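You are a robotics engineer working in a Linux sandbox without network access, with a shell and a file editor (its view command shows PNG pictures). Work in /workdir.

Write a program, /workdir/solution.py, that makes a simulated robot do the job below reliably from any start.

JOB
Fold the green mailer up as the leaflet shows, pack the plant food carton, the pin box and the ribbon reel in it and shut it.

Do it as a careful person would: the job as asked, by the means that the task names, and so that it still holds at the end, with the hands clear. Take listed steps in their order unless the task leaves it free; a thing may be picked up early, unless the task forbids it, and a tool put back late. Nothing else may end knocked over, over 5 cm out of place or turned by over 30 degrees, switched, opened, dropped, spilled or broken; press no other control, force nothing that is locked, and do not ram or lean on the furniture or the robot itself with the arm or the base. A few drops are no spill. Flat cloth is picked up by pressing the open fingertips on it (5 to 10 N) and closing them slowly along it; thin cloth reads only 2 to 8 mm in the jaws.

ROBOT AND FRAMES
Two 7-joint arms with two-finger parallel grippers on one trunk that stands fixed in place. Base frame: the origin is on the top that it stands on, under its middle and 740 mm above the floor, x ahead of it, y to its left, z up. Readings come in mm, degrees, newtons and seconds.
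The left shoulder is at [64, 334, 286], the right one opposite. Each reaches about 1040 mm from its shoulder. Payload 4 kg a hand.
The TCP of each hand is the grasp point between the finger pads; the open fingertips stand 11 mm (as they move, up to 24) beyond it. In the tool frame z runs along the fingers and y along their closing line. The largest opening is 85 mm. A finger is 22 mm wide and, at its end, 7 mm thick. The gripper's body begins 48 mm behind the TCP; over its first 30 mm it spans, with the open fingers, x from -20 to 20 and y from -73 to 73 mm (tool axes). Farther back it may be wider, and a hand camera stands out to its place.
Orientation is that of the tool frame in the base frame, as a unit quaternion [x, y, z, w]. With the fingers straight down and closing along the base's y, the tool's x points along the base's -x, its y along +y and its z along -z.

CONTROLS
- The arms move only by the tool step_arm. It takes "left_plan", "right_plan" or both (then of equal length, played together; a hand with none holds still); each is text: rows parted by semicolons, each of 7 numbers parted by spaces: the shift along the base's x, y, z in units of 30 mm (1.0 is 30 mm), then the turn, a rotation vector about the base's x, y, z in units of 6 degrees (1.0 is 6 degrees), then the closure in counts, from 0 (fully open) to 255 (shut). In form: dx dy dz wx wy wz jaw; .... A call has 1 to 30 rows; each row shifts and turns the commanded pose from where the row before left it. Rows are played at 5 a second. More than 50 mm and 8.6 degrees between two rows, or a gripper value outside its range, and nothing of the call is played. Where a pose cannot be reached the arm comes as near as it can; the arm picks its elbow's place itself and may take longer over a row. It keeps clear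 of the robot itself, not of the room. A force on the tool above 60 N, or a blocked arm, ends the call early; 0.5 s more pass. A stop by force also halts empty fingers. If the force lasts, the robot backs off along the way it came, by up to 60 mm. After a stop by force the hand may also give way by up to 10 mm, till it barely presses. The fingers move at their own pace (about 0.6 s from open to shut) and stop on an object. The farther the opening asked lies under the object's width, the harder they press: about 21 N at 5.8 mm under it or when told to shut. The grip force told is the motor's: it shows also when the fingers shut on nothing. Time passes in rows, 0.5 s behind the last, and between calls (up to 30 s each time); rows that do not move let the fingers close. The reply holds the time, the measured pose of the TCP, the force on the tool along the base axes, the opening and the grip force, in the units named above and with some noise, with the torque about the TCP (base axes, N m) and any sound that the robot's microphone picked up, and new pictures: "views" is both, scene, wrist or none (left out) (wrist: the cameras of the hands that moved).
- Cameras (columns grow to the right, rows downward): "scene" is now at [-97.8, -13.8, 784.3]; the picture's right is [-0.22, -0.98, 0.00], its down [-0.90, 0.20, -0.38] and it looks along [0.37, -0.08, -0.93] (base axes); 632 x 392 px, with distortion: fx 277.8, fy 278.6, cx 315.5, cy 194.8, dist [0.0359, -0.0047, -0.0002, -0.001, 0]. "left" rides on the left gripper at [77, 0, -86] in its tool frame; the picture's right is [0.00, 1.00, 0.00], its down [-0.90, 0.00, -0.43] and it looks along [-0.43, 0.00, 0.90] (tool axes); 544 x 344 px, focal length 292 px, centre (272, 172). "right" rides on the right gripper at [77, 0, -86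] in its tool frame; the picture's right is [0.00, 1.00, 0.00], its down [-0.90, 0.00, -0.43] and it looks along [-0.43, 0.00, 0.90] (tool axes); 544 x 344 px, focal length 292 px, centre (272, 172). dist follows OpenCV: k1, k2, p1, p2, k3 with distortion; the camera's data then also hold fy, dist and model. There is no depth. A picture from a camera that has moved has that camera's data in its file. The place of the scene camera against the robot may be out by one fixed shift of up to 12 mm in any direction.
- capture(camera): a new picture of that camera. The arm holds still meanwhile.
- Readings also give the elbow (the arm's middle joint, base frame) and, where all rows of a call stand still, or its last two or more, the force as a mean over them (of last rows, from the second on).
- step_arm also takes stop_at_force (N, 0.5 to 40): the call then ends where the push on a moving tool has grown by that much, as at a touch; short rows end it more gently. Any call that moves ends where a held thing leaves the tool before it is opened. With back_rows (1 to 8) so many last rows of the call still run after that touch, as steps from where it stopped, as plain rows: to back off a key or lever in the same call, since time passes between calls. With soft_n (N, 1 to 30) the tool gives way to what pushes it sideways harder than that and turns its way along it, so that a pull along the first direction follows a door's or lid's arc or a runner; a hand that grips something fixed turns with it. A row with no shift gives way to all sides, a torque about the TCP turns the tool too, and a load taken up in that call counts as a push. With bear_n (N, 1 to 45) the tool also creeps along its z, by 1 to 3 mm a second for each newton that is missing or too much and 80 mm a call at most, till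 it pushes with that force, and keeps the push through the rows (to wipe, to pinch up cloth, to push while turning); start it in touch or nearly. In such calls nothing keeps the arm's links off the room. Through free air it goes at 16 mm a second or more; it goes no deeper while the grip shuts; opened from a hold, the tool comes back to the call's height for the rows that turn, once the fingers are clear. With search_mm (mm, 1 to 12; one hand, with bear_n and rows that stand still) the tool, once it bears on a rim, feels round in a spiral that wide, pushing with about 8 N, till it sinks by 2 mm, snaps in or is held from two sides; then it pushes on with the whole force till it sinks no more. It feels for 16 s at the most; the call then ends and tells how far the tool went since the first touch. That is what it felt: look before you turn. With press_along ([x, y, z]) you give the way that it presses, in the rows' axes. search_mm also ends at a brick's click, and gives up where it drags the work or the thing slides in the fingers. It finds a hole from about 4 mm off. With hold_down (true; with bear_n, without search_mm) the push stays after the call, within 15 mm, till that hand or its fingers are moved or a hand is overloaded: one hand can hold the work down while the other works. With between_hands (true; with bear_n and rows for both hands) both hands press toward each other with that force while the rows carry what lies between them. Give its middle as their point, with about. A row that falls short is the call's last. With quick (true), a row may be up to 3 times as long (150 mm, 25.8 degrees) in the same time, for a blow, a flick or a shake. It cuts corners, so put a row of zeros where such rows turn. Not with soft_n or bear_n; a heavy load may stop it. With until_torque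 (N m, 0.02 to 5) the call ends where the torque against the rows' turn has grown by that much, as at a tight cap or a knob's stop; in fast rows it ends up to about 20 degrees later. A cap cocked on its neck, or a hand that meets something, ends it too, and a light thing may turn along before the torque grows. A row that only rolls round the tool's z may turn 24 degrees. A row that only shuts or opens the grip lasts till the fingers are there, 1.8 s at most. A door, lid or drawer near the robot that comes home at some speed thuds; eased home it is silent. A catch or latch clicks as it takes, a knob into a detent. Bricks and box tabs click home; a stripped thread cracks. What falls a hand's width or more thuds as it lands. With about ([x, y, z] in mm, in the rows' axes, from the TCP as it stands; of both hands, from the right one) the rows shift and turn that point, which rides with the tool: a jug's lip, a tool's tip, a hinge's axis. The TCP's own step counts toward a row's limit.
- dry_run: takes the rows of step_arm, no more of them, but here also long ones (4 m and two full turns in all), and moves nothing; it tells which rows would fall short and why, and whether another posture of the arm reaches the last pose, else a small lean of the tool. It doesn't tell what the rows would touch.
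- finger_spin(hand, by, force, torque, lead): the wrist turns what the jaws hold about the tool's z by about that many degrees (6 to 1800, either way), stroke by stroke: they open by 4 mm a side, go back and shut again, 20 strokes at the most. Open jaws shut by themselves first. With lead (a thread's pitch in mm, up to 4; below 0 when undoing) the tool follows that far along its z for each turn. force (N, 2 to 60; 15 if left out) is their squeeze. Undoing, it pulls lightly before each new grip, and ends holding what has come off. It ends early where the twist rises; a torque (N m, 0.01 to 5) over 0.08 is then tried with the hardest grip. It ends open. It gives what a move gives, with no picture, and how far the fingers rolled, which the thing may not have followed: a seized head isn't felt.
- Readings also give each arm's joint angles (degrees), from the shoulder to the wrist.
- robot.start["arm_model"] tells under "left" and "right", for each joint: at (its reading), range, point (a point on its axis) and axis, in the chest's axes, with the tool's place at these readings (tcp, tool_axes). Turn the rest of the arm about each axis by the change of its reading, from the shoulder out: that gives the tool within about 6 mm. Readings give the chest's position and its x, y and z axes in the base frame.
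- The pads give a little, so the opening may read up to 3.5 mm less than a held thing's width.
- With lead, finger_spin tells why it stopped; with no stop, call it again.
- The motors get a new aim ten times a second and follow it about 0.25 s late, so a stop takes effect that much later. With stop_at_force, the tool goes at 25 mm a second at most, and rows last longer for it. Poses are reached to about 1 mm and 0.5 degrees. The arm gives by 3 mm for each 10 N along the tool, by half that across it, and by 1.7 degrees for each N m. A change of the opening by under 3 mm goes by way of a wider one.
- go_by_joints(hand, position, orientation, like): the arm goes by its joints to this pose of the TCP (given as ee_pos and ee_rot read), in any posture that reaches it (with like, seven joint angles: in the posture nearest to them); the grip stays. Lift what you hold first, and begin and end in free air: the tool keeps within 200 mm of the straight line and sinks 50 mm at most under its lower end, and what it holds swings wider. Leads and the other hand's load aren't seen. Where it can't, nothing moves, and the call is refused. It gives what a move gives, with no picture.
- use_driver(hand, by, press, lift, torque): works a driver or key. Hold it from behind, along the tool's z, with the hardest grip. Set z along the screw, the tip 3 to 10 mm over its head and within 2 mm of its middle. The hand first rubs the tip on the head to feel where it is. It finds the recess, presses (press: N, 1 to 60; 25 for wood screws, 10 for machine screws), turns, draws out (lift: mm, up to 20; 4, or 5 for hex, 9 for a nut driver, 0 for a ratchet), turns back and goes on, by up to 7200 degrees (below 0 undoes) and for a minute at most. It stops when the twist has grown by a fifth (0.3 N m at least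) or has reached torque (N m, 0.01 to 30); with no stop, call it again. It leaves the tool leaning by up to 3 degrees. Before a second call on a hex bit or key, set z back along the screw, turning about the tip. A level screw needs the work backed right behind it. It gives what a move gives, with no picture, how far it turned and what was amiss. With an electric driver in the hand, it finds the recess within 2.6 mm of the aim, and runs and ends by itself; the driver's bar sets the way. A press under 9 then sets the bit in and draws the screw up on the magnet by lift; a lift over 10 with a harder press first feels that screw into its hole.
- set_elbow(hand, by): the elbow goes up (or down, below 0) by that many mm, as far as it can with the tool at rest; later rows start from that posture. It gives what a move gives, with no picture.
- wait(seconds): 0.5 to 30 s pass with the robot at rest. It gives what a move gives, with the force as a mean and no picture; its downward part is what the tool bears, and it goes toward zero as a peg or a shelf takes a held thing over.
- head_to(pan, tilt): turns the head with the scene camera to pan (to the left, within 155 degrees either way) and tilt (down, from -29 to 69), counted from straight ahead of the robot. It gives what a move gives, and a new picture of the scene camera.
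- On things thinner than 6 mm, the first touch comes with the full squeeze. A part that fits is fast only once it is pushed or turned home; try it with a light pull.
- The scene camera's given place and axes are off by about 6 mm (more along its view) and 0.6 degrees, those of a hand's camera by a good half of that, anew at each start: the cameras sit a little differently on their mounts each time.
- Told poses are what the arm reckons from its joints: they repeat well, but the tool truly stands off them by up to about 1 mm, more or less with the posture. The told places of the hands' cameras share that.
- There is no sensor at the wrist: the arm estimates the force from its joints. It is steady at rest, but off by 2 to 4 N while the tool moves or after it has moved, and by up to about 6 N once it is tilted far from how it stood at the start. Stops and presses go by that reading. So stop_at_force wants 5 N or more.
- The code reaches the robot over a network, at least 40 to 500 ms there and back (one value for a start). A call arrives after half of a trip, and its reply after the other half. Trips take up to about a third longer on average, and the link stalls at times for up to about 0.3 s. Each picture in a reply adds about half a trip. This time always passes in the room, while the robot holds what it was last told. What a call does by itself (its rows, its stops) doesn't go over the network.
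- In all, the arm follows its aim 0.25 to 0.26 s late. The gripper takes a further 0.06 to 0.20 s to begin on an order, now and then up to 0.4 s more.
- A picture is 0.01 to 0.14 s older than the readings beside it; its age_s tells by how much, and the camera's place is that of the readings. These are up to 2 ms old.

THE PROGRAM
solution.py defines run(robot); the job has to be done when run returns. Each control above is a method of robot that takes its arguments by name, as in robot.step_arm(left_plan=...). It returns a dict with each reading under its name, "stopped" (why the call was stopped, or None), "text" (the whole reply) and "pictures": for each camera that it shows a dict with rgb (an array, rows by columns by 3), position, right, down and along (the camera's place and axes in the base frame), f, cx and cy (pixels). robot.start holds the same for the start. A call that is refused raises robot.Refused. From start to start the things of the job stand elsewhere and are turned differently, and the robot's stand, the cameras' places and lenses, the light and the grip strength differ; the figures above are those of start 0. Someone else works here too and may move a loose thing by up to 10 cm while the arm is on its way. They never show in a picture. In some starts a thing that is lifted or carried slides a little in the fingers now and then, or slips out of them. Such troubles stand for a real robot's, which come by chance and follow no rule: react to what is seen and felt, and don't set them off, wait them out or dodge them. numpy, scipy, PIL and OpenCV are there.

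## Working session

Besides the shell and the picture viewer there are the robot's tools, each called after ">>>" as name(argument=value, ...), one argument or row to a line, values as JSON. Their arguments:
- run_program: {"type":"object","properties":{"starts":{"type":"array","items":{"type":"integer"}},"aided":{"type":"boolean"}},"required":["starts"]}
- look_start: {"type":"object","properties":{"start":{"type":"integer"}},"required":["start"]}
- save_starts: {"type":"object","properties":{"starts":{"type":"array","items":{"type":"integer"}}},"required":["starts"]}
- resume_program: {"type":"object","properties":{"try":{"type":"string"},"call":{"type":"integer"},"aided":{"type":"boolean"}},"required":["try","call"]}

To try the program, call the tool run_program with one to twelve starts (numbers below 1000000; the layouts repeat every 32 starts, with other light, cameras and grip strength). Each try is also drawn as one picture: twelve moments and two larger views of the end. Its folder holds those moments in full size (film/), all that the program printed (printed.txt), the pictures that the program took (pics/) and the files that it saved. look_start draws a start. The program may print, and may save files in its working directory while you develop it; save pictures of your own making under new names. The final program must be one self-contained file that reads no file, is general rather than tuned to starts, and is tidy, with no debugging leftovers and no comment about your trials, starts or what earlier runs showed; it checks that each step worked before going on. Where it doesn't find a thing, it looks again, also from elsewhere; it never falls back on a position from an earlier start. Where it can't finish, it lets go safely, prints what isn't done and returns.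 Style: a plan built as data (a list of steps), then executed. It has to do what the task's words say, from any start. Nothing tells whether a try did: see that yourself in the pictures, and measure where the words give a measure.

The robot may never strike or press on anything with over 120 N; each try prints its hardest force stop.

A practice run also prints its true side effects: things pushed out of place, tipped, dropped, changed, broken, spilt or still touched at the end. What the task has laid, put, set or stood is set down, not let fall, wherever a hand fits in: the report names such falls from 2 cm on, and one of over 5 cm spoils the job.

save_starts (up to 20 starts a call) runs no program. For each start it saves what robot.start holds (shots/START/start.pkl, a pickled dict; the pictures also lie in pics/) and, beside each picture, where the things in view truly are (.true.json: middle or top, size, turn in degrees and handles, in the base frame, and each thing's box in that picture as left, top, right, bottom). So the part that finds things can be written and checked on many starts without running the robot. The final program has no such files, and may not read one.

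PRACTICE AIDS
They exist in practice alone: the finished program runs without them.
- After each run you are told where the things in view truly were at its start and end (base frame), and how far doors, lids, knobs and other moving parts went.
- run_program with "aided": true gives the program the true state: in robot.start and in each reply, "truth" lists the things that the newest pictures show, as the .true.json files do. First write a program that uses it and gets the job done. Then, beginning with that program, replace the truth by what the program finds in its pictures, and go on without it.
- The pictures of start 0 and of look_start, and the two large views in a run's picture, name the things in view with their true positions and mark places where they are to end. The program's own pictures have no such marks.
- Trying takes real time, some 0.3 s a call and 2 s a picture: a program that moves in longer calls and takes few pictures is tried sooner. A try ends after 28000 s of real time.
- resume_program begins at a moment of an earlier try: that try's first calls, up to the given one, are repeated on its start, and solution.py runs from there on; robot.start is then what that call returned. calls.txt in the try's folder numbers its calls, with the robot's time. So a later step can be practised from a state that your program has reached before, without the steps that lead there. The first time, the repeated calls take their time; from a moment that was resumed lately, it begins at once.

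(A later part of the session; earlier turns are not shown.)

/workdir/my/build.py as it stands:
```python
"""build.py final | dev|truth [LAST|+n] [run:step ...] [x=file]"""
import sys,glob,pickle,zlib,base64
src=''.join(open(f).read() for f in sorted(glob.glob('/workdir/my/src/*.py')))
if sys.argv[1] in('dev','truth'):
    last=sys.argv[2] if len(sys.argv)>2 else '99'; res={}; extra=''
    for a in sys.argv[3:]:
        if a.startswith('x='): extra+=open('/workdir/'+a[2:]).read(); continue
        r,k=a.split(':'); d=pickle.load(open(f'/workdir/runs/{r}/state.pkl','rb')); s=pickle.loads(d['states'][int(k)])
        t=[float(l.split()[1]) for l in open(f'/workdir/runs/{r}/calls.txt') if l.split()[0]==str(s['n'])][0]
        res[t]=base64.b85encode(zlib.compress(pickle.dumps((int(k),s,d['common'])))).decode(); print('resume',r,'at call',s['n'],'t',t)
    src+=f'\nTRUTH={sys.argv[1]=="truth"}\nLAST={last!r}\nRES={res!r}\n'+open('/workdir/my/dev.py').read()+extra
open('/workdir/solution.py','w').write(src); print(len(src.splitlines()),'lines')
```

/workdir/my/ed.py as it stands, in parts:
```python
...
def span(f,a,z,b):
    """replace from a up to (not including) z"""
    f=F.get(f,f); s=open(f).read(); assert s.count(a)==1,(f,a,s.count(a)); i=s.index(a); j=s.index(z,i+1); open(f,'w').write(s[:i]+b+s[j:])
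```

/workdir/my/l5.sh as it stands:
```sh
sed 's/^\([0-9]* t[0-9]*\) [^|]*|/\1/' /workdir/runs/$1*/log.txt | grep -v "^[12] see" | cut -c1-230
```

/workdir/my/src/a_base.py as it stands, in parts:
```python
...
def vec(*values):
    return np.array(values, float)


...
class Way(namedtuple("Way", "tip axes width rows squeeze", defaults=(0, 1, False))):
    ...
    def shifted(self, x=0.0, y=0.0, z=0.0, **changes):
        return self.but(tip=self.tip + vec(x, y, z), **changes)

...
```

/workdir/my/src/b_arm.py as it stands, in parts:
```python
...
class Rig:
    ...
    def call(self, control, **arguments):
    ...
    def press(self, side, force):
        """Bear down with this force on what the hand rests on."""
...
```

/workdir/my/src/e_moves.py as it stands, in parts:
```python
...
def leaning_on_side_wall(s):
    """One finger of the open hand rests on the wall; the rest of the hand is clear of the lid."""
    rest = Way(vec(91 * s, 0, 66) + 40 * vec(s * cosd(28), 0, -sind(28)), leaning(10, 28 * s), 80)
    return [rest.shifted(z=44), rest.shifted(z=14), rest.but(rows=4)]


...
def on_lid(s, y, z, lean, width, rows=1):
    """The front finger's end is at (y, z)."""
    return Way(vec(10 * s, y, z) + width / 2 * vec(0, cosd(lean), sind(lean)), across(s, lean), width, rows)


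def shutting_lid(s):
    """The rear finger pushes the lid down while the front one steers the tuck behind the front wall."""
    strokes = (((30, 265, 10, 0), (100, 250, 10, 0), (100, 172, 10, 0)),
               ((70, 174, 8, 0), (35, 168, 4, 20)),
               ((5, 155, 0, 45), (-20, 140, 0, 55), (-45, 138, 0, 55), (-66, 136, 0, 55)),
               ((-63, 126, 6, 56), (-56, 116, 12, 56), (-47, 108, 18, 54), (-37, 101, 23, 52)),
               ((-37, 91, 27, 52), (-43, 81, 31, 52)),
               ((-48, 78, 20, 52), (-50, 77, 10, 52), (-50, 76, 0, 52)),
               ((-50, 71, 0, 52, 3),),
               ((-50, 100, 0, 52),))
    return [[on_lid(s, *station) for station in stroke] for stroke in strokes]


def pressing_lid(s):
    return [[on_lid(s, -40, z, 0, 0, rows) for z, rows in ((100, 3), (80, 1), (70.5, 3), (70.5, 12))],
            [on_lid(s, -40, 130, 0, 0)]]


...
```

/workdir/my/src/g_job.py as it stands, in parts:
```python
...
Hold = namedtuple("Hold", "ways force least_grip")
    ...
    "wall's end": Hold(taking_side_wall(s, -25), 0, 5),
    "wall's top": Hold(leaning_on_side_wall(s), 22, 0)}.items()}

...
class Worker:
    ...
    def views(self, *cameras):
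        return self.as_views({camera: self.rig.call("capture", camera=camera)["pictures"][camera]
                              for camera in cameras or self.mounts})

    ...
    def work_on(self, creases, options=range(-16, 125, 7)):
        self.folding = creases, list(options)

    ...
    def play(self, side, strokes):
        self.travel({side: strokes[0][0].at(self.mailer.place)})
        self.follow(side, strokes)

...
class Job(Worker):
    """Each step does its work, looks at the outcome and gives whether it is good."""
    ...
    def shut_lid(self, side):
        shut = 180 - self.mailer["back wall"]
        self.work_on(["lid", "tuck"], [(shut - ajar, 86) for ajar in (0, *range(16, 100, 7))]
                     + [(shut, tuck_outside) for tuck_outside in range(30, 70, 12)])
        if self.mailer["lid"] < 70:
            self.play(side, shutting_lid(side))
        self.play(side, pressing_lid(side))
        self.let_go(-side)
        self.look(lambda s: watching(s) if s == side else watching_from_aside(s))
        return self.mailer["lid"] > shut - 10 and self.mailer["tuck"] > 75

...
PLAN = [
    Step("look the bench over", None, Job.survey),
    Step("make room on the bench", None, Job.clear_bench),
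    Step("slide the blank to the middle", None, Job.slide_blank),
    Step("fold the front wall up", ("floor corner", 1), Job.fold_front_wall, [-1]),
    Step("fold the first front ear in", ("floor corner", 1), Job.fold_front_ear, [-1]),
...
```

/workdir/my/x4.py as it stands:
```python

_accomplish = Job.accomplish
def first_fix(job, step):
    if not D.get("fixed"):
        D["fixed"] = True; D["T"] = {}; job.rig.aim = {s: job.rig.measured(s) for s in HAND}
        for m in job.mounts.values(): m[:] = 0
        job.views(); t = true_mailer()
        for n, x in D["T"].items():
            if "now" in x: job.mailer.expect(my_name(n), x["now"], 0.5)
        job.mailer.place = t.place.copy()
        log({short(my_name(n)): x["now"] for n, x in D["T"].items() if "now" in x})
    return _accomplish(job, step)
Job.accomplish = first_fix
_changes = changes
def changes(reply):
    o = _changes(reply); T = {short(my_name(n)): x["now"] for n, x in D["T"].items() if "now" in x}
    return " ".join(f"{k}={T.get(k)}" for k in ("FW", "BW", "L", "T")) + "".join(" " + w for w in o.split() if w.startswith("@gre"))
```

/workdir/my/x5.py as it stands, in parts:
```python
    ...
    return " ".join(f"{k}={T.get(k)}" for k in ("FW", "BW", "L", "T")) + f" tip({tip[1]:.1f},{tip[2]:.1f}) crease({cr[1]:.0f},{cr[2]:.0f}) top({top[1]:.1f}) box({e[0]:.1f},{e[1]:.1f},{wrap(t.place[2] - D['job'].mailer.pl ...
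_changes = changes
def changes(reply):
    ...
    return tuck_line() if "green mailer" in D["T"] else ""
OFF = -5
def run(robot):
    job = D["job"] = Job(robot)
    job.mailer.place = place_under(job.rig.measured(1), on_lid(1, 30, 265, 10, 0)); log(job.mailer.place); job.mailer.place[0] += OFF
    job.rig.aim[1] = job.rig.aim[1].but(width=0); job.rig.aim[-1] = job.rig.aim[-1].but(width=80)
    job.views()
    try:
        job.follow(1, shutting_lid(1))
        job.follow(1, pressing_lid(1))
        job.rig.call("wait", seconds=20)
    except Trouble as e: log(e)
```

>>> resume_program(
  try="runs/056_start3201",
  call=401,
  aided=true,
)

```text
start 3201: the program ran to its end; ended at 711 s after 14 calls; force stops 0; side effects: sample box left roll is still touched; picture: runs/062_start3201/film.png
truly, at the start (base frame, mm): green mailer middle [179.0, -11.0, 2.0], turned 101.0 degrees; green mailer inside top [175.0, -12.0, 3.0], turned 101.0 degrees; pin box middle [329.0, 94.0, 8.0], turned -80.0 degrees; ribbon reel middle [253.0, 281.0, 8.0], turned 44.0 degrees; green mailer right front ear middle [244.0, 119.0, 2.0], turned to -0.0 degrees (shut 90.0, open 0.0); green mailer front wall middle [268.0, 6.0, 2.0], turned to 0.0 degrees (shut 90.0, open 0.0); green mailer left front ear middle [289.0, -107.0, 2.0], turned to -0.0 degrees (shut 90.0, open 0.0); green mailer right outer wall middle [154.0, 114.0, 2.0], turned to -0.0 degrees (shut 90.0, open 0.0); green mailer left inner wall middle [218.0, -210.0, 2.0], turned to 0.0 degrees (shut 90.0, open 0.0); green mailer right wall top middle [147.0, 152.0, 2.0], turned to 0.0 degrees (shut 90.0, open 0.0); green mailer right inner wall middle [139.0, 188.0, 2.0], turned to 0.0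 degrees (shut 90.0, open 0.0); green mailer left wall top middle [211.0, -174.0, 2.0], turned to 0.0 degrees (shut 90.0, open 0.0); green mailer left outer wall middle [203.0, -137.0, 2.0], turned to -0.0 degrees (shut 90.0, open 0.0)
truly, at the end (base frame, mm): green mailer middle [236.0, 31.0, 2.0], turned 94.0 degrees; plant food carton middle [237.0, 30.0, 11.0], turned -176.0 degrees; green mailer inside top [232.0, 31.0, 3.0], turned 94.0 degrees; pin box middle [236.0, 30.0, 27.0], turned -176.0 degrees; ribbon reel middle [236.0, 30.0, 43.0], turned 49.0 degrees; green mailer left wall top middle [241.0, -58.0, 71.0], turned to 85.7 degrees (shut 90.0, open 0.0); green mailer left outer wall middle [242.0, -62.0, 36.0], turned to 90.4 degrees (shut 90.0, open 0.0); green mailer left inner wall middle [241.0, -55.0, 37.0], turned to 93.7 degrees (shut 90.0, open 0.0); green mailer left lid wing middle [232.0, -50.0, 44.0], turned to 93.9 degrees (shut 90.0, open 0.0); green mailer left front ear middle [275.0, -57.0, 36.0], turned to 90.2 degrees (shut 90.0, open 0.0); green mailer lid middle [227.0, 30.0, 70.0], turned to 96.6 degrees (shut 90.0, open 0.0); green mailer tuck flap middle [285.0, 34.0, 39.0], turned to 82.0 degrees (shut 90.0, open 0.0); green mailer front wall middle [294.0, 35.0, 36.0], turned to 86.2 degrees (shut 90.0, open 0.0); green mailer right wall top middle [230.0, 121.0, 71.0], turned to 86.9 degrees (shut 90.0, open 0.0); green mailer right lid wing middle [221.0, 110.0, 44.0], turned to 93.8 degrees (shut 90.0, open 0.0); green mailer right front ear middle [263.0, 123.0, 36.0], turned to 89.5 degrees (shut 90.0, open 0.0)
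truly, parts that move: green mailer right front ear turns from 90 (shut) to 0 (open) degrees: -0 at the start, -0 to 89.5 on the way, 89.5 at the end; green mailer front wall turns from 90 (shut) to 0 (open) degrees: 0 at the start, 0 to 86.3 on the way, 86.2 at the end; green mailer left front ear turns from 90 (shut) to 0 (open) degrees: -0 at the start, -0 to 90.2 on the way, 90.2 at the end; green mailer right outer wall turns from 90 (shut) to 0 (open) degrees: -0 at the start, -0 to -0 on the way, -0 at the end; green mailer left inner wall turns from 90 (shut) to 0 (open) degrees: 0 at the start, 0 to 93.8 on the way, 93.7 at the end; green mailer right wall top turns from 90 (shut) to 0 (open) degrees: 0 at the start, 0 to 87.3 on the way, 86.9 at the end; green mailer right inner wall turns from 90 (shut) to 0 (open) degrees: 0 at the start, 0 to 92.5 on the way, 92.5 at the end; green mailer left wall top turns from 90 (shut) to 0 (open) degrees: 0 at the start, 0 to 85.7 on the way, 85.7 at the end
```

```bash
cd /workdir && sh my/l5.sh 062
```

```text
[238.7768376  30.0333458  90.059934 ]
3 see FW=86.3 BW=83.8~0.8 L=1.5 T=40.4 tip(37.1,229.6) crease(73,179) top(-61.0) box(2.0,-7.2,-0.1)
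4 t675 l (10,99,171) F(-2,0,0) w0 | (r F(-1,1,19)) > FW=86.3 BW=83.8~0.8 L=1.5 T=40.4 tip(37.1,229.6) crease(73,179) top(-61.0) box(2.0,-7.2,-0.1)  
5 t676 l (10,44,168) F(0,5,-1) w20 | (r F(-1,1,19)) > FW=86.3 BW=85.0~0.3 L=23.8 T=40.2 tip(-25.8,205.9) crease(27,174) top(-61.0) box(2.0,-7.2,-0.1)  
6 t678 l (10,-39,136) F(0,1,3) w56 | (r F(0,2,19)) > FW=86.3 BW=91.2~0.5 L=51.4 T=41.4 tip(-93.8,132.7) crease(-32,137) top(-61.0) box(2.0,-9.2,-1.1)  
7 t680 l (11,-17,111) F(2,-4,2) w53 | (r F(-2,2,19)) > FW=86.3 BW=83.8~1.0 L=65.4 T=97.4 tip(-54.7,69.7) crease(-30,126) top(-61.0) box(1.0,-2.2,3.9)  
8 t681 l (12,-24,95) F(2,-3,3) w53 | (r F(-2,2,19)) > FW=86.3 BW=83.5~1.7 L=76.4 T=95.2 tip(-54.5,48.1) crease(-39,108) top(-61.0) box(1.0,-2.2,3.9)  
9 t683 l (10,-25,76) F(0,-2,2) w52 | (r F(-2,2,19)) > FW=86.3 BW=83.8~1.1 L=91.2 T=86.4 tip(-54.4,18.7) crease(-45,80) top(-61.0) box(1.0,-2.2,3.9)  
10 t684 l (10,-25,71) F(-1,1,6) w52 | (r F(-2,2,18)) > FW=86.3 BW=83.5~1.3 L=94.8 T=83.6 tip(-53.9,12.2) crease(-45,73) top(-61.0) box(1.0,-2.2,3.9)  
11 t685 l (10,-25,99) F(0,3,-1) w52 | (r F(-2,2,18)) > FW=86.3 BW=83.5~1.3 L=94.8 T=83.6 tip(-53.9,12.2) crease(-45,73) top(-61.0) box(1.0,-2.2,3.9)  
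12 t689 l (10,-40,70) F(-2,2,3) w0 | (r F(-2,2,18)) > FW=86.3 BW=83.8~0.8 L=96.6 T=82.0 tip(-53.8,8.3) crease(-46,70) top(-61.0) box(1.0,-2.2,3.9)  
13 t690 l (10,-40,130) F(-1,0,-1) w0 | (r F(-2,2,18)) > FW=86.2 BW=83.8~0.8 L=96.6 T=82.0 tip(-53.8,8.3) crease(-46,70) top(-61.1) box(1.0,-2.2,3.9)  
14 t711 (r F(-2,2,18)) > FW=86.2 BW=83.8~0.8 L=96.6 T=82.0 tip(-53.8,8.3) crease(-46,70) top(-61.1) box(1.0,-2.2,3.9)  
```

```bash
cd /workdir && python3 - <<'EOF'
import sys; sys.path.insert(0,'/workdir/my'); from ed import *
sub('e','''(-20, 140, 0, 55), (-45, 138, 0, 55), (-66, 136, 0, 55)),
               ((-63, 126, 6, 56), (-56, 116, 12, 56), (-47, 108, 18, 54), (-37, 101, 23, 52)),
               ((-37, 91, 27, 52), (-43, 81, 31, 52)),
''','''(-20, 140, 0, 60), (-48, 138, 0, 65), (-76, 136, 0, 65)),
               ((-73, 123, 8, 65), (-64, 109, 15, 64), (-53, 98, 22, 60), (-42, 92, 27, 54)),
               ((-42, 86, 29, 53), (-44, 79, 31, 52)),
''')
sub('g','Hold(leaning_on_side_wall(s), 22, 0)','Hold(leaning_on_side_wall(s), 33, 0)')
s=open('my/x5.py').read()
s=s.replace('''    job.views()\n''','''    job.views(); job.rig.aim[-1] = job.rig.aim[-1].shifted(z=-0); job.rig.press(-1, 33)\n''')
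open('my/x5.py','w').write(s)
EOF
python3 my/build.py dev 99 x=my/x5.py
```

```text
2146 lines
```

>>> resume_program(
  try="runs/056_start3201",
  call=401,
  aided=true,
)

```text
start 3201: the program ran to its end; ended at 716 s after 17 calls; force stops 0; side effects: sample box left roll is still touched; picture: runs/063_start3201/film.png
truly, at the start (base frame, mm): green mailer middle [179.0, -11.0, 2.0], turned 101.0 degrees; green mailer inside top [175.0, -12.0, 3.0], turned 101.0 degrees; pin box middle [329.0, 94.0, 8.0], turned -80.0 degrees; ribbon reel middle [253.0, 281.0, 8.0], turned 44.0 degrees; green mailer right front ear middle [244.0, 119.0, 2.0], turned to -0.0 degrees (shut 90.0, open 0.0); green mailer front wall middle [268.0, 6.0, 2.0], turned to 0.0 degrees (shut 90.0, open 0.0); green mailer left front ear middle [289.0, -107.0, 2.0], turned to -0.0 degrees (shut 90.0, open 0.0); green mailer right outer wall middle [154.0, 114.0, 2.0], turned to -0.0 degrees (shut 90.0, open 0.0); green mailer left inner wall middle [218.0, -210.0, 2.0], turned to 0.0 degrees (shut 90.0, open 0.0); green mailer right wall top middle [147.0, 152.0, 2.0], turned to 0.0 degrees (shut 90.0, open 0.0); green mailer right inner wall middle [139.0, 188.0, 2.0], turned to 0.0 degrees (shut 90.0, open 0.0); green mailer left wall top middle [211.0, -174.0, 2.0], turned to 0.0 degrees (shut 90.0, open 0.0); green mailer left outer wall middle [203.0, -137.0, 2.0], turned to -0.0 degrees (shut 90.0, open 0.0)
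truly, at the end (base frame, mm): green mailer middle [238.0, 31.0, 2.0], turned 92.0 degrees; plant food carton middle [239.0, 30.0, 11.0], turned -178.0 degrees; green mailer inside top [234.0, 31.0, 3.0], turned 92.0 degrees; pin box middle [239.0, 31.0, 27.0], turned -178.0 degrees; ribbon reel middle [238.0, 30.0, 43.0], turned 47.0 degrees; green mailer left wall top middle [241.0, -58.0, 71.0], turned to 87.0 degrees (shut 90.0, open 0.0); green mailer left outer wall middle [241.0, -62.0, 36.0], turned to 90.4 degrees (shut 90.0, open 0.0); green mailer left inner wall middle [241.0, -55.0, 37.0], turned to 92.4 degrees (shut 90.0, open 0.0); green mailer left lid wing middle [232.0, -49.0, 45.0], turned to 93.9 degrees (shut 90.0, open 0.0); green mailer left front ear middle [275.0, -57.0, 36.0], turned to 90.5 degrees (shut 90.0, open 0.0); green mailer lid middle [229.0, 31.0, 70.0], turned to 96.0 degrees (shut 90.0, open 0.0); green mailer tuck flap middle [288.0, 33.0, 40.0], turned to 82.6 degrees (shut 90.0, open 0.0); green mailer front wall middle [297.0, 33.0, 36.0], turned to 86.2 degrees (shut 90.0, open 0.0); green mailer right wall top middle [235.0, 121.0, 71.0], turned to 86.9 degrees (shut 90.0, open 0.0); green mailer right lid wing middle [226.0, 111.0, 45.0], turned to 93.8 degrees (shut 90.0, open 0.0); green mailer right front ear middle [269.0, 122.0, 36.0], turned to 89.5 degrees (shut 90.0, open 0.0)
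truly, parts that move: green mailer right front ear turns from 90 (shut) to 0 (open) degrees: -0 at the start, -0 to 89.5 on the way, 89.5 at the end; green mailer front wall turns from 90 (shut) to 0 (open) degrees: 0 at the start, 0 to 86.3 on the way, 86.2 at the end; green mailer left front ear turns from 90 (shut) to 0 (open) degrees: -0 at the start, -0 to 91.1 on the way, 90.5 at the end; green mailer right outer wall turns from 90 (shut) to 0 (open) degrees: -0 at the start, -0 to -0 on the way, -0 at the end; green mailer left inner wall turns from 90 (shut) to 0 (open) degrees: 0 at the start, 0 to 93.8 on the way, 92.4 at the end; green mailer right wall top turns from 90 (shut) to 0 (open) degrees: 0 at the start, 0 to 87.3 on the way, 86.9 at the end; green mailer right inner wall turns from 90 (shut) to 0 (open) degrees: 0 at the start, 0 to 92.4 on the way, 92.4 at the end; green mailer left wall top turns from 90 (shut) to 0 (open) degrees: 0 at the start, 0 to 87.6 on the way, 87 at the end
```

```bash
cd /workdir && sh my/l5.sh 063; sed -i 's/^OFF = -5/OFF = 8/' my/x5.py; python3 my/build.py dev 99 x=my/x5.py
```

```text
[238.7768376  30.0333458  90.059934 ]
3 see FW=86.3 BW=83.8~0.8 L=1.5 T=40.4 tip(37.1,229.6) crease(73,179) top(-61.0) box(2.0,-7.2,-0.1)
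4 t674 r (-126,-6,50) F(-4,1,29) w85 > FW=86.3 BW=83.8~0.8 L=1.5 T=40.4 tip(37.1,229.6) crease(73,179) top(-61.0) box(2.0,-7.2,-0.1)  
5 t676 l (10,100,171) F(0,2,0) w0 | (r F(-4,0,29)) > FW=86.3 BW=83.8~0.8 L=1.5 T=40.4 tip(37.1,229.6) crease(73,179) top(-61.0) box(2.0,-7.2,-0.1)  
6 t678 l (10,45,168) F(-2,3,1) w20 | (r F(-4,1,28)) > FW=86.3 BW=84.0~0.2 L=24.9 T=40.0 tip(-24.7,205.8) crease(28,174) top(-61.0) box(2.0,-7.2,-0.1)  
7 t679 l (10,-45,136) F(-1,4,-1) w65 | (r F(-4,1,28)) > FW=86.3 BW=87.8~0.9 L=53.9 T=43.9 tip(-88.2,132.6) crease(-27,139) top(-61.0) box(2.0,-7.2,-0.1)  
8 t681 l (10,-21,105) F(1,-3,2) w54 | (r F(-4,1,28)) > FW=86.3 BW=87.8~0.7 L=55.4 T=114.7 tip(-41.5,75.9) crease(-28,136) top(-61.0) box(2.0,-7.2,-0.1)  
9 t683 l (10,-23,92) F(2,-2,1) w52 | (r F(-4,0,28)) > FW=86.3 BW=87.5~0.7 L=60.5 T=116.3 tip(-39.6,67.1) crease(-33,129) top(-61.0) box(2.0,-7.2,-0.1)  
10 t685 l (10,-27,79) F(1,-6,7) w53 | (r F(-3,0,27)) > FW=86.3 BW=83.8~0.5 L=87.2 T=89.1 tip(-54.9,26.6) crease(-44,87) top(-61.0) box(2.0,-7.2,-0.1)  
11 t687 l (9,-27,75) F(-1,-5,10) w55 | (r F(-3,0,27)) > FW=86.3 BW=84.0~0.3 L=90.7 T=86.8 tip(-54.5,19.2) crease(-45,80) top(-61.0) box(2.0,-7.2,-0.1)  
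12 t688 l (11,-24,100) F(-1,1,0) w65 > FW=86.3 BW=83.8~0.5 L=74.7 T=94.1 tip(-56.4,51.5) crease(-38,110) top(-61.0) box(1.0,-7.2,0.9) stopped in row 1 (left hand): the held thing left the tool; the commanded pose is now the measur
13 t689 l (10,-24,101) F(0,2,-1) w53 | r (-126,-6,50) F(-2,0,14) w84 > FW=86.3 BW=83.8~0.5 L=74.7 T=94.1 tip(-56.4,51.5) crease(-38,110) top(-61.0) box(1.0,-7.2,0.9)  
14 t690 l (10,-41,79) F(-1,1,0) w0 > FW=86.2 BW=84.0~1.2 L=92.5 T=85.4 tip(-54.4,15.7) crease(-46,77) top(-61.1) box(1.0,-4.2,1.9) stopped in row 6 (left hand): the held thing left the tool; the commanded pose is now the measured 
15 t694 l (10,-39,70) F(-2,1,2) w0 | r (-126,-6,50) F(-3,1,12) w84 > FW=86.2 BW=84.0~1.0 L=96.4 T=82.2 tip(-53.8,8.2) crease(-46,69) top(-61.1) box(1.0,-4.2,1.9)  
16 t695 l (10,-40,131) F(-3,2,-2) w0 | (r F(-3,1,12)) > FW=86.2 BW=84.0~0.5 L=96.4 T=82.2 tip(-53.8,8.2) crease(-46,69) top(-61.1) box(1.0,-4.2,1.9)  
17 t716 (r F(-2,1,12)) > FW=86.2 BW=84.0~0.6 L=96.0 T=82.6 tip(-53.8,8.9) crease(-46,70) top(-61.1) box(1.0,-4.2,1.9)  
2146 lines
```

>>> resume_program(
  try="runs/056_start3201",
  call=401,
  aided=true,
)

```text
start 3201: the program ran to its end; ended at 715 s after 17 calls; force stops 0; side effects: sample box flap is still touched; sample box left roll is still touched; picture: runs/064_start3201/film.png
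truly, at the start (base frame, mm): green mailer middle [179.0, -11.0, 2.0], turned 101.0 degrees; green mailer inside top [175.0, -12.0, 3.0], turned 101.0 degrees; pin box middle [329.0, 94.0, 8.0], turned -80.0 degrees; ribbon reel middle [253.0, 281.0, 8.0], turned 44.0 degrees; green mailer right front ear middle [244.0, 119.0, 2.0], turned to -0.0 degrees (shut 90.0, open 0.0); green mailer front wall middle [268.0, 6.0, 2.0], turned to 0.0 degrees (shut 90.0, open 0.0); green mailer left front ear middle [289.0, -107.0, 2.0], turned to -0.0 degrees (shut 90.0, open 0.0); green mailer right outer wall middle [154.0, 114.0, 2.0], turned to -0.0 degrees (shut 90.0, open 0.0); green mailer left inner wall middle [218.0, -210.0, 2.0], turned to 0.0 degrees (shut 90.0, open 0.0); green mailer right wall top middle [147.0, 152.0, 2.0], turned to 0.0 degrees (shut 90.0, open 0.0); green mailer right inner wall middle [139.0, 188.0, 2.0], turned to 0.0 degrees (shut 90.0, open 0.0); green mailer left wall top middle [211.0, -174.0, 2.0], turned to 0.0 degrees (shut 90.0, open 0.0); green mailer left outer wall middle [203.0, -137.0, 2.0], turned to -0.0 degrees (shut 90.0, open 0.0)
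truly, at the end (base frame, mm): green mailer middle [237.0, 31.0, 2.0], turned 93.0 degrees; plant food carton middle [239.0, 30.0, 11.0], turned -178.0 degrees; green mailer inside top [233.0, 30.0, 3.0], turned 93.0 degrees; pin box middle [238.0, 30.0, 27.0], turned -177.0 degrees; ribbon reel middle [238.0, 29.0, 43.0], turned 48.0 degrees; green mailer tuck flap middle [297.0, 33.0, 129.0], turned to 29.2 degrees (shut 90.0, open 0.0); green mailer left wall top middle [241.0, -59.0, 71.0], turned to 85.8 degrees (shut 90.0, open 0.0); green mailer left outer wall middle [241.0, -62.0, 36.0], turned to 90.4 degrees (shut 90.0, open 0.0); green mailer left inner wall middle [241.0, -55.0, 37.0], turned to 93.6 degrees (shut 90.0, open 0.0); green mailer left lid wing middle [237.0, -50.0, 77.0], turned to 93.8 degrees (shut 90.0, open 0.0); green mailer left front ear middle [276.0, -57.0, 37.0], turned to 90.8 degrees (shut 90.0, open 0.0); green mailer lid middle [220.0, 30.0, 99.0], turned to 64.6 degrees (shut 90.0, open 0.0); green mailer front wall middle [297.0, 33.0, 36.0], turned to 83.8 degrees (shut 90.0, open 0.0); green mailer right lid wing middle [229.0, 111.0, 77.0], turned to 93.8 degrees (shut 90.0, open 0.0); green mailer right wall top middle [233.0, 121.0, 71.0], turned to 87.1 degrees (shut 90.0, open 0.0); green mailer right front ear middle [268.0, 122.0, 37.0], turned to 89.4 degrees (shut 90.0, open 0.0)
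truly, parts that move: green mailer right front ear turns from 90 (shut) to 0 (open) degrees: -0 at the start, -0 to 89.5 on the way, 89.4 at the end; green mailer front wall turns from 90 (shut) to 0 (open) degrees: 0 at the start, 0 to 86.3 on the way, 83.8 at the end; green mailer left front ear turns from 90 (shut) to 0 (open) degrees: -0 at the start, -0 to 91.1 on the way, 90.8 at the end; green mailer right outer wall turns from 90 (shut) to 0 (open) degrees: -0 at the start, -0 to -0 on the way, -0 at the end; green mailer left inner wall turns from 90 (shut) to 0 (open) degrees: 0 at the start, 0 to 93.8 on the way, 93.6 at the end; green mailer right wall top turns from 90 (shut) to 0 (open) degrees: 0 at the start, 0 to 87.3 on the way, 87.1 at the end; green mailer right inner wall turns from 90 (shut) to 0 (open) degrees: 0 at the start, 0 to 92.1 on the way, 92.1 at the end; green mailer left wall top turns from 90 (shut) to 0 (open) degrees: 0 at the start, 0 to 86.4 on the way, 85.8 at the end
```

```bash
cd /workdir && sh my/l5.sh 064
```

```text
[238.7768376  30.0333458  90.059934 ]
3 see FW=86.3 BW=83.8~0.8 L=1.5 T=40.4 tip(37.1,229.6) crease(73,179) top(-61.0) box(2.0,5.8,-0.1)
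4 t674 r (-126,7,50) F(-5,1,30) w85 > FW=86.3 BW=83.8~0.8 L=1.5 T=40.4 tip(37.1,229.6) crease(73,179) top(-61.0) box(2.0,5.8,-0.1)  
5 t676 l (11,100,171) F(0,2,0) w0 | (r F(-4,1,29)) > FW=86.3 BW=84.0~0.4 L=1.9 T=41.3 tip(34.2,228.8) crease(72,180) top(-61.0) box(2.0,5.8,-0.1)  
6 t678 l (11,45,169) F(-2,2,1) w20 | (r F(-4,1,29)) > FW=86.3 BW=84.0~1.0 L=29.6 T=40.2 tip(-35.6,197.9) crease(20,171) top(-61.0) box(2.0,5.8,-0.1)  
7 t679 l (11,-45,135) F(0,4,-1) w65 | (r F(-4,1,29)) > FW=86.3 BW=87.0~0.7 L=53.5 T=45.7 tip(-85.9,133.5) crease(-24,140) top(-61.0) box(2.0,5.8,-0.1)  
8 t682 l (9,-20,106) F(2,-4,3) w56 | (r F(-4,0,29)) > FW=86.3 BW=86.8~0.4 L=55.3 T=99.3 tip(-55.6,83.7) crease(-26,138) top(-61.0) box(2.0,5.8,-0.1)  
9 t683 l (10,-23,98) F(2,-2,2) w56 > FW=86.3 BW=86.8~1.1 L=62.2 T=94.4 tip(-61.2,71.8) crease(-33,127) top(-61.0) box(1.0,7.8,0.9) stopped in row 2 (left hand): the held thing left the tool; the commanded pose is now the measured 
10 t684 l (10,-23,98) F(4,-1,16) w56 | r (-126,7,51) F(-2,2,14) w84 > FW=86.3 BW=86.8~1.0 L=62.0 T=95.2 tip(-60.4,71.8) crease(-33,127) top(-61.0) box(1.0,7.8,0.9)  
11 t685 l (10,-27,86) F(0,1,1) w53 > FW=83.7 BW=83.8~1.1 L=79.1 T=65.0 tip(-82.2,56.7) crease(-41,103) top(-64.1) box(-0.0,9.8,2.9) stopped in row 5 (left hand): the held thing left the tool; the commanded pose is now the measured
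12 t686 l (10,-24,77) F(-1,0,6) w54 | r (-126,7,51) F(-2,0,12) w84 > FW=83.8 BW=83.8~0.9 L=90.3 T=32.1 tip(-100.5,54.3) crease(-45,82) top(-64.0) box(-0.0,9.8,2.9)  
13 t688 l (10,-24,74) F(0,4,8) w55 | (r F(-2,1,12)) > FW=83.8 BW=84.0~0.6 L=92.1 T=22.6 tip(-104.2,57.9) crease(-46,78) top(-64.0) box(-0.0,9.8,2.9)  
14 t689 l (10,-24,99) F(-1,2,-1) w52 | (r F(-3,0,12)) > FW=83.8 BW=84.0~1.0 L=85.0 T=40.3 tip(-97.8,60.9) crease(-44,91) top(-64.0) box(-0.0,9.8,2.9)  
15 t694 l (9,-42,73) F(-1,-1,9) w0 | (r F(-2,1,12)) > FW=83.8 BW=83.8~0.6 L=94.5 T=8.0 tip(-107.0,66.8) crease(-46,74) top(-64.0) box(-0.0,9.8,2.9)  
16 t695 l (10,-40,129) F(-2,1,-1) w0 | (r F(-3,1,12)) > FW=83.8 BW=83.8~0.8 L=85.0 T=26.6 tip(-103.1,75.2) crease(-43,92) top(-64.0) box(-0.0,9.8,2.9)  
17 t715 (r F(-1,0,12)) > FW=83.8 BW=83.8~1.2 L=64.6 T=29.2 tip(-91.0,130.3) crease(-29,128) top(-64.0) box(1.0,9.8,2.9)  
```

```bash
cd /workdir && python3 - <<'EOF'
import sys; sys.path.insert(0,'/workdir/my'); from ed import *
sub('e','''def pressing_lid(s):''','''def reopening_lid(s):
    """Push the lid up again by the edge of a tuck that has stayed outside."""
    stations = ((-135, 170), (-135, 60), (-110, 62), (-94, 92), (-82, 125), (-66, 150), (-100, 170), (-100, 240))
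    return [[on_lid(s, y, z, 0, 0, 2) for y, z in stations]]


def pressing_lid(s):''')
sub('e','''(-53, 98, 22, 60), (-42, 92, 27, 54)),
               ((-42, 86, 29, 53), (-44, 79, 31, 52)),''','''(-52, 98, 22, 60), (-41, 93, 27, 54)),
               ((-40, 86, 29, 53), (-42, 79, 31, 52)),''')
span('g','''        self.work_on(["lid", "tuck"], [(shut - ajar, 86)''','''        self.play(side, pressing_lid(side))''','''        self.work_on(["lid", "tuck"], itertools.product(shut - vec(0, *range(16, 100, 7)), (86, 30, 44, 58)))
        if self.mailer["lid"] < 70 or self.mailer["tuck"] < 75:
            if self.mailer["lid"] > 35:
                self.play(side, reopening_lid(side))
            self.play(side, shutting_lid(side))
''')
s=open('my/x5.py').read().split('OFF =')[0]+open('my/x4.py').read().split('_changes = changes')[0].replace("job.mailer.place = t.place.copy()","job.mailer.place = t.place.copy() + vec(OFF, 0, 0)")+"OFF = 10\n"
open('my/x6.py','w').write(s)
EOF
grep -n "def shut_lid" -A16 my/src/g_job.py; grep -n "def choose_angles" -A32 my/src/d_vision.py; python3 my/build.py dev 24 055_start0:23 x=my/x6.py
```

```text
679:    def shut_lid(self, side):
680-        shut = 180 - self.mailer["back wall"]
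681-        self.work_on(["lid", "tuck"], itertools.product(shut - vec(0, *range(16, 100, 7)), (86, 30, 44, 58)))
682-        if self.mailer["lid"] < 70 or self.mailer["tuck"] < 75:
683-            if self.mailer["lid"] > 35:
684-                self.play(side, reopening_lid(side))
685-            self.play(side, shutting_lid(side))
686-        self.play(side, pressing_lid(side))
687-        self.let_go(-side)
688-        self.look(lambda s: watching(s) if s == side else watching_from_aside(s))
689-        return self.mailer["lid"] > shut - 10 and self.mailer["tuck"] > 75
690-
691-    def stand_clear(self):
692-        if self.room:
693-            self.go_aside(*(side for side in HAND if side not in self.loads))
694-        return True
695-
179:def choose_angles(mailer, views, names, options):
180-    """Set some creases to those of the optional angles that the edges in the views bear out best."""
181-    creases = [INDEX[name] for name in names]
182-
183-    def support(angles):
184-        mailer.angles[creases] = angles
185-        matches = [match_edges(view, mailer.frames(), 4) for view in views]
186-        return sum(dot(edges.found * np.exp(-(edges.shift / 4) ** 2) - 0.3, np.minimum(edges.scale, 1))
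187-                   for edges in matches)
188-
189-    mailer.angles[creases] = max(options, key=support)
190-    mailer.doubt[creases] = 5.0
191-
192-
193-def search_colour(views, colour, shape, centre, span, yaws):
194-    """The place, within span mm of a centre and at one of the yaws, where a shape's points cover most of a colour."""
195-    cell = 6
196-    levels, level = np.unique(np.rint(shape[:, 2] / 8) * 8, return_inverse=True)
197-    inner, rim = span // cell, int(norm(shape[:, :2]).max() / cell) + 1
198-    offsets = np.mgrid[-inner - rim:inner + rim + 1, -inner - rim:inner + rim + 1, 0:1][..., 0]
199-    ground = np.moveaxis(offsets, 0, -1) * cell + vec(*centre[:2], 0)
200-    worth = np.zeros(CLUTTER + 1, np.float32)
201-    worth[[colour, TABLE]] = 1, -1
202-    evidence = [sum(worth[view.label_at(ground + UP * z)] for view in views) for z in levels]
203-    size, best = 2 * inner + 1, []
204-    for yaw in yaws:
205-        cells = np.rint(shape @ about_z(yaw).T / cell).astype(int)[:, :2] + rim
206-        total = sum(evidence[k][i:i + size, j:j + size] for (i, j), k in zip(cells, level))
207-        total = cv2.GaussianBlur(total, (0, 0), 1.0)
208-        peak = np.array(np.unravel_index(total.argmax(), total.shape))
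209-        best.append((total.max(), *(centre[:2] + (peak - inner) * cell), yaw))
210-    return vec(*max(best)[1:])
211-
resume 055_start0 at call 372 t 634.1
2156 lines
```

>>> resume_program(
  try="runs/056_start3201",
  call=401,
  aided=true,
)

```text
start 3201: the program ran to its end; ended at 755 s after 51 calls; force stops 0; side effects: none; picture: runs/065_start3201/film.png
truly, at the start (base frame, mm): green mailer middle [179.0, -11.0, 2.0], turned 101.0 degrees; green mailer inside top [175.0, -12.0, 3.0], turned 101.0 degrees; pin box middle [329.0, 94.0, 8.0], turned -80.0 degrees; ribbon reel middle [253.0, 281.0, 8.0], turned 44.0 degrees; green mailer right front ear middle [244.0, 119.0, 2.0], turned to -0.0 degrees (shut 90.0, open 0.0); green mailer front wall middle [268.0, 6.0, 2.0], turned to 0.0 degrees (shut 90.0, open 0.0); green mailer left front ear middle [289.0, -107.0, 2.0], turned to -0.0 degrees (shut 90.0, open 0.0); green mailer right outer wall middle [154.0, 114.0, 2.0], turned to -0.0 degrees (shut 90.0, open 0.0); green mailer left inner wall middle [218.0, -210.0, 2.0], turned to 0.0 degrees (shut 90.0, open 0.0); green mailer right wall top middle [147.0, 152.0, 2.0], turned to 0.0 degrees (shut 90.0, open 0.0); green mailer right inner wall middle [139.0, 188.0, 2.0], turned to 0.0 degrees (shut 90.0, open 0.0); green mailer left wall top middle [211.0, -174.0, 2.0], turned to 0.0 degrees (shut 90.0, open 0.0); green mailer left outer wall middle [203.0, -137.0, 2.0], turned to -0.0 degrees (shut 90.0, open 0.0)
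truly, at the end (base frame, mm): green mailer middle [235.0, 32.0, 2.0], turned 91.0 degrees; green mailer left wall top middle [237.0, -58.0, 70.0], turned to 91.4 degrees (shut 90.0, open 0.0); green mailer right wall top middle [233.0, 123.0, 71.0], turned to 86.7 degrees (shut 90.0, open 0.0); green mailer left front ear middle [271.0, -57.0, 37.0], turned to 89.5 degrees (shut 90.0, open 0.0); green mailer left outer wall middle [237.0, -61.0, 36.0], turned to 89.6 degrees (shut 90.0, open 0.0); green mailer left lid wing middle [228.0, -48.0, 45.0], turned to 93.9 degrees (shut 90.0, open 0.0); green mailer left inner wall middle [236.0, -54.0, 36.0], turned to 88.0 degrees (shut 90.0, open 0.0); green mailer right front ear middle [267.0, 123.0, 37.0], turned to 89.5 degrees (shut 90.0, open 0.0); green mailer right lid wing middle [224.0, 113.0, 45.0], turned to 93.7 degrees (shut 90.0, open 0.0); green mailer right outer wall middle [232.0, 126.0, 36.0], turned to 89.6 degrees (shut 90.0, open 0.0); green mailer right inner wall middle [233.0, 119.0, 37.0], turned to 92.6 degrees (shut 90.0, open 0.0); green mailer lid middle [226.0, 32.0, 70.0], turned to 95.6 degrees (shut 90.0, open 0.0); green mailer tuck flap middle [285.0, 34.0, 39.0], turned to 82.9 degrees (shut 90.0, open 0.0); green mailer front wall middle [294.0, 34.0, 36.0], turned to 84.6 degrees (shut 90.0, open 0.0); green mailer back wall middle [175.0, 31.0, 36.0], turned to 84.5 degrees (shut 90.0, open 0.0)
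truly, parts that move: green mailer right front ear turns from 90 (shut) to 0 (open) degrees: -0 at the start, -0 to 89.5 on the way, 89.5 at the end; green mailer front wall turns from 90 (shut) to 0 (open) degrees: 0 at the start, 0 to 86.3 on the way, 84.6 at the end; green mailer left front ear turns from 90 (shut) to 0 (open) degrees: -0 at the start, -0 to 91.1 on the way, 89.5 at the end; green mailer right outer wall turns from 90 (shut) to 0 (open) degrees: -0 at the start, -0 to 89.6 on the way, 89.6 at the end; green mailer left inner wall turns from 90 (shut) to 0 (open) degrees: 0 at the start, 0 to 93.8 on the way, 88 at the end; green mailer right wall top turns from 90 (shut) to 0 (open) degrees: 0 at the start, 0 to 87.3 on the way, 86.7 at the end; green mailer right inner wall turns from 90 (shut) to 0 (open) degrees: 0 at the start, 0 to 92.6 on the way, 92.6 at the end; green mailer left wall top turns from 90 (shut) to 0 (open) degrees: 0 at the start, 0 to 91.6 on the way, 91.4 at the end
```

```bash
cd /workdir && sh my/l5.sh 065 | grep -v " see " | sed 's/top([^)]*)//; s/~[0-9.]*//' | cut -c1-190
```

```text
== 23 shut the lid (call 372, cpu 1)
{'RWT': 85.6, 'ROW': 90.4, 'RIW': 93.8, 'RFE': 90.2, 'RBE': 91.0, 'T': 40.4, 'RW': 93.9, 'FW': 86.3, 'BW': 83.7, 'L': 1.5, 'LW': 93.9, 'LIW': 92.1}
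376 t674 r (-128,11,50) F(-5,2,29) w85 > FW=86.3 BW=83.8 L=1.5 T=40.4 tip(37.1,229.6) crease(73,179)  box(-0.0,10.0,0.0)  
377 t676 r (-128,11,49) F(-3,1,32) w85 > FW=86.3 BW=83.8 L=1.5 T=40.4 tip(37.1,229.6) crease(73,179)  box(-0.0,10.0,0.0)  
378 t677 l (11,29,265) F(-2,2,-2) w0 | (r F(-3,1,32)) > FW=86.3 BW=83.8 L=1.5 T=40.4 tip(37.1,229.6) crease(73,179)  box(-0.0,10.0,0.0)  
379 t679 l (10,100,171) F(-2,1,0) w0 | (r F(-3,1,32)) > FW=86.3 BW=84.0 L=2.4 T=42.4 tip(31.9,227.8) crease(71,180)  box(-0.0,10.0,0.0)  
380 t680 l (10,45,168) F(-2,4,0) w20 | (r F(-3,1,32)) > FW=86.3 BW=86.0 L=27.8 T=40.1 tip(-38.4,197.9) crease(17,171)  box(-0.0,10.0,0.0)  
381 t682 l (10,-43,136) F(0,4,-1) w65 | (r F(-3,0,31)) > FW=86.3 BW=87.2 L=54.2 T=43.0 tip(-87.5,134.0) crease(-26,139)  box(-0.0,10.0,0.0)  
382 t684 l (10,-19,106) F(-1,-2,2) w54 | (r F(-2,0,31)) > FW=86.3 BW=86.2 L=58.8 T=93.3 tip(-61.2,80.6) crease(-29,133)  box(-0.0,10.0,0.0)  
383 t685 l (9,-21,98) F(2,1,14) w55 | (r F(-2,0,30)) > FW=86.3 BW=86.2 L=63.0 T=93.9 tip(-61.1,71.4) crease(-33,126)  box(-0.0,10.0,0.0)  
384 t687 l (9,-26,89) F(-1,1,1) w53 > FW=84.5 BW=84.8 L=76.2 T=65.3 tip(-83.5,61.4) crease(-41,106)  box(-1.0,17.0,1.0) stopped in row 4 (left hand): the held thing left the tool; the comman
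385 t689 l (9,-22,82) F(0,7,12) w56 | r (-128,11,49) F(-3,1,15) w85 > FW=84.5 BW=84.2 L=85.0 T=49.8 tip(-92.2,51.8) crease(-44,91)  box(-1.0,16.0,1.0)  
386 t690 l (9,-24,74) F(-2,3,7) w55 | (r F(-1,1,16)) > FW=84.5 BW=84.8 L=90.6 T=27.7 tip(-103.3,55.0) crease(-46,79)  box(-1.0,16.0,1.0)  
387 t692 l (10,-25,100) F(-2,1,0) w52 | (r F(-1,1,16)) > FW=84.5 BW=84.5 L=86.4 T=38.7 tip(-98.8,57.1) crease(-45,88)  box(-1.0,16.0,1.0)  
388 t693 l (10,-41,100) F(-2,3,0) w0 | (r F(-1,1,16)) > FW=84.5 BW=84.5 L=86.4 T=38.7 tip(-98.8,57.1) crease(-45,88)  box(-1.0,16.0,1.0)  
389 t698 l (9,-42,75) F(2,1,10) w0 | (r F(-1,1,16)) > FW=84.5 BW=84.8 L=90.8 T=26.6 tip(-103.7,55.5) crease(-46,79)  box(-1.0,16.0,1.0)  
390 t699 l (10,-41,131) F(-2,1,-3) w0 | (r F(-2,1,16)) > FW=84.5 BW=84.5 L=86.4 T=39.0 tip(-98.7,56.8) crease(-45,88)  box(-1.0,16.0,1.0)  
391 t701 r (-128,9,90) F(-1,0,0) w80 > FW=84.5 BW=84.8 L=59.6 T=44.4 tip(-87.3,124.8) crease(-26,134)  box(-0.0,17.0,1.0)  
392 t704 l (135,-46,215) F(-1,0,-2) w85 | r (-186,-23,159) F(0,0,-1) w80 > FW=84.5 BW=84.8 L=55.5 T=44.5 tip(-83.0,135.3) crease(-21,140)  box(-0.0,17.0,1.0)  
393 t706 l J (0,-1,0) q(31,7,0,116,-4,62,-29) like(31,0,-4,-29) > FW=84.5 BW=84.8 L=55.5 T=44.5 tip(-83.0,135.3) crease(-21,140)  box(-0.0,17.0,1.0)  
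  FIT 0.78 (236,29,91) err[1.6, -2.8, 0.2] LBE=90/0 RWT=86/92 RIW=94/88
  FIT 0.77 (235,29,91) err[1.4, -2.9, 0.1] LBE=90/0 LOW=87/90 RWT=86/92 RIW=94/88
397 t710 r (-126,1,90) F(-2,-2,0) w80 > FW=84.5 BW=84.8 L=55.5 T=44.5 tip(-83.0,135.3) crease(-21,140)  box(2.9,1.3,-0.1)  
398 t711 r (-127,0,61) F(-1,-1,0) w80 > FW=84.5 BW=84.8 L=55.5 T=44.5 tip(-83.0,135.3) crease(-21,140)  box(2.9,1.3,-0.1)  
399 t713 r (-127,0,52) F(-2,-1,10) w83 > FW=84.5 BW=84.8 L=55.5 T=44.5 tip(-83.0,135.3) crease(-21,140)  box(2.9,1.3,-0.1)  
400 t714 r (-127,0,51) F(-4,0,18) w85 > FW=84.5 BW=84.8 L=55.4 T=44.5 tip(-82.9,135.5) crease(-21,141)  box(2.9,1.3,-0.1)  
401 t716 r (-127,0,50) F(-5,0,26) w85 > FW=84.5 BW=84.8 L=55.4 T=44.5 tip(-82.9,135.5) crease(-21,141)  box(2.9,1.3,-0.1)  
402 t717 r (-127,-1,50) F(-6,1,32) w85 > FW=84.5 BW=84.8 L=55.4 T=44.5 tip(-82.9,135.5) crease(-21,141)  box(2.9,1.3,-0.1)  
403 t720 l (10,-135,170) F(-1,3,-1) w0 | (r F(-5,1,31)) > FW=84.5 BW=84.8 L=55.4 T=44.5 tip(-82.9,135.5) crease(-21,141)  box(2.9,1.3,-0.1)  
404 t721 l J (0,1,0) q(42,22,-1,100,0,57,46) like(43,0,0,46) | (r F(-6,2,32)) > FW=84.5 BW=84.8 L=55.4 T=44.5 tip(-82.9,135.5) crease(-21,141)  box(2.9,1.3,-0.1)  
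405 t726 l (10,-100,240) F(-2,2,-1) w0 | (r F(-5,1,32)) > FW=84.5 BW=85.0 L=44.1 T=46.5 tip(-68.2,160.1) crease(-7,155)  box(2.9,1.3,-0.1)  
406 t727 l (10,31,265) F(0,0,0) w0 | (r F(-5,1,31)) > FW=84.6 BW=85.0 L=44.1 T=46.5 tip(-68.2,160.1) crease(-7,155)  box(2.9,1.3,-0.1)  
407 t730 l (10,100,172) F(-1,0,0) w0 | (r F(-5,1,32)) > FW=84.6 BW=84.5 L=44.1 T=46.5 tip(-66.8,161.2) crease(-5,156)  box(2.9,0.3,-0.1)  
408 t731 l (10,45,169) F(-1,2,0) w20 | (r F(-5,1,32)) > FW=84.6 BW=84.5 L=44.1 T=46.5 tip(-66.8,161.2) crease(-5,156)  box(2.9,0.3,-0.1)  
409 t732 l (10,-44,135) F(-1,1,-2) w65 | (r F(-5,1,31)) > FW=84.6 BW=84.5 L=55.4 T=46.5 tip(-82.1,134.0) crease(-21,141)  box(2.9,0.3,-0.1)  
410 t734 l (10,-19,106) F(1,-3,2) w55 | (r F(-5,1,31)) > FW=84.6 BW=84.5 L=58.8 T=101.4 tip(-51.2,79.9) crease(-25,136)  box(3.9,0.3,-0.1)  
411 t736 l (10,-21,92) F(0,-2,2) w53 | (r F(-5,1,31)) > FW=84.6 BW=84.8 L=66.1 T=104.0 tip(-49.0,64.0) crease(-33,124)  box(3.9,1.3,-0.1)  
412 t738 l (10,-24,76) F(-2,1,2) w52 | (r F(-5,1,31)) > FW=84.6 BW=84.5 L=90.8 T=86.6 tip(-54.8,18.1) crease(-46,79)  box(3.9,1.3,-0.1)  
413 t739 l (10,-25,72) F(-1,1,4) w52 | (r F(-4,1,30)) > FW=84.6 BW=84.8 L=94.4 T=83.9 tip(-54.2,10.6) crease(-47,72)  box(3.9,1.3,-0.1)  
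414 t740 l (11,-24,100) F(-1,2,-2) w52 | (r F(-4,1,31)) > FW=84.6 BW=84.8 L=94.4 T=83.9 tip(-54.2,10.6) crease(-47,72)  box(3.9,1.3,-0.1)  
415 t742 l (10,-41,100) F(-1,0,-1) w0 | (r F(-4,1,31)) > FW=84.6 BW=84.8 L=94.4 T=83.9 tip(-54.2,10.6) crease(-47,72)  box(3.9,1.3,-0.1)  
416 t746 l (10,-40,71) F(-1,2,0) w0 | (r F(-4,1,31)) > FW=84.6 BW=84.8 L=95.6 T=82.9 tip(-54.0,8.3) crease(-47,70)  box(3.9,1.3,-0.1)  
417 t748 l (11,-40,130) F(0,2,-1) w0 | (r F(-4,1,31)) > FW=84.6 BW=84.8 L=95.6 T=82.9 tip(-54.0,8.3) crease(-47,70)  box(3.9,1.3,-0.1)  
418 t749 r (-128,0,91) F(0,-1,-1) w80 > FW=84.6 BW=84.5 L=95.6 T=82.9 tip(-54.0,8.8) crease(-46,70)  box(2.9,0.3,-0.1)  
419 t752 l (134,-44,215) F(-2,-1,-2) w85 | r (-186,-23,160) F(-1,0,0) w80 > FW=84.6 BW=84.5 L=95.6 T=82.9 tip(-54.0,8.8) crease(-46,70)  box(2.9,0.3,-0.1)  
420 t754 l J (0,0,0) q(39,5,6,118,-4,62,-32) like(33,0,-4,-32) > FW=84.6 BW=84.5 L=95.6 T=82.9 tip(-54.0,8.8) crease(-46,70)  box(2.9,0.3,-0.1)  
  FIT 0.73 (236,30,91) err[0.7, -2.2, 0.0] T=88/83 RWT=86/91 RIW=94/88
END 24 423 {'scene': [0.0, 0.0, 0.0, 0.0, 0.0, 0.0], 'left': [0.0, 0.0, 0.0, 0.0, 0.0, 0.0], 'right': [0.0, 0.0, 0.0, 0.0, 0.0, 0.0]}
```

```bash
cd /workdir && sed -i 's/^OFF = 10/OFF = -6/' my/x6.py && cat >> my/x6.py <<'EOF'
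_sc = Job.stand_clear
def sc(job):
    _sc(job); job.rig.call("wait", seconds=30); job.views("scene"); return True
PLAN[-1] = PLAN[-1]._replace(action=sc)
EOF
python3 my/build.py dev 25 055_start0:23 x=my/x6.py
```

```text
resume 055_start0 at call 372 t 634.1
2160 lines
```

>>> resume_program(
  try="runs/056_start3201",
  call=401,
  aided=true,
)

```text
start 3201: the program ran to its end; ended at 744 s after 28 calls; force stops 0; side effects: none; picture: runs/066_start3201/film.png
truly, at the start (base frame, mm): green mailer middle [179.0, -11.0, 2.0], turned 101.0 degrees; green mailer inside top [175.0, -12.0, 3.0], turned 101.0 degrees; pin box middle [329.0, 94.0, 8.0], turned -80.0 degrees; ribbon reel middle [253.0, 281.0, 8.0], turned 44.0 degrees; green mailer right front ear middle [244.0, 119.0, 2.0], turned to -0.0 degrees (shut 90.0, open 0.0); green mailer front wall middle [268.0, 6.0, 2.0], turned to 0.0 degrees (shut 90.0, open 0.0); green mailer left front ear middle [289.0, -107.0, 2.0], turned to -0.0 degrees (shut 90.0, open 0.0); green mailer right outer wall middle [154.0, 114.0, 2.0], turned to -0.0 degrees (shut 90.0, open 0.0); green mailer left inner wall middle [218.0, -210.0, 2.0], turned to 0.0 degrees (shut 90.0, open 0.0); green mailer right wall top middle [147.0, 152.0, 2.0], turned to 0.0 degrees (shut 90.0, open 0.0); green mailer right inner wall middle [139.0, 188.0, 2.0], turned to 0.0 degrees (shut 90.0, open 0.0); green mailer left wall top middle [211.0, -174.0, 2.0], turned to 0.0 degrees (shut 90.0, open 0.0); green mailer left outer wall middle [203.0, -137.0, 2.0], turned to -0.0 degrees (shut 90.0, open 0.0)
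truly, at the end (base frame, mm): green mailer middle [237.0, 34.0, 2.0], turned 91.0 degrees
truly, parts that move: green mailer right front ear turns from 90 (shut) to 0 (open) degrees: -0 at the start, -0 to 89.5 on the way, 89.5 at the end; green mailer front wall turns from 90 (shut) to 0 (open) degrees: 0 at the start, 0 to 86.3 on the way, 86.2 at the end; green mailer left front ear turns from 90 (shut) to 0 (open) degrees: -0 at the start, -0 to 91.1 on the way, 89.5 at the end; green mailer right outer wall turns from 90 (shut) to 0 (open) degrees: -0 at the start, -0 to 89.6 on the way, 89.6 at the end; green mailer left inner wall turns from 90 (shut) to 0 (open) degrees: 0 at the start, 0 to 93.8 on the way, 88.1 at the end; green mailer right wall top turns from 90 (shut) to 0 (open) degrees: 0 at the start, 0 to 87.3 on the way, 86.5 at the end; green mailer right inner wall turns from 90 (shut) to 0 (open) degrees: 0 at the start, 0 to 92.9 on the way, 92.9 at the end; green mailer left wall top turns from 90 (shut) to 0 (open) degrees: 0 at the start, 0 to 92.3 on the way, 91.3 at the end
```

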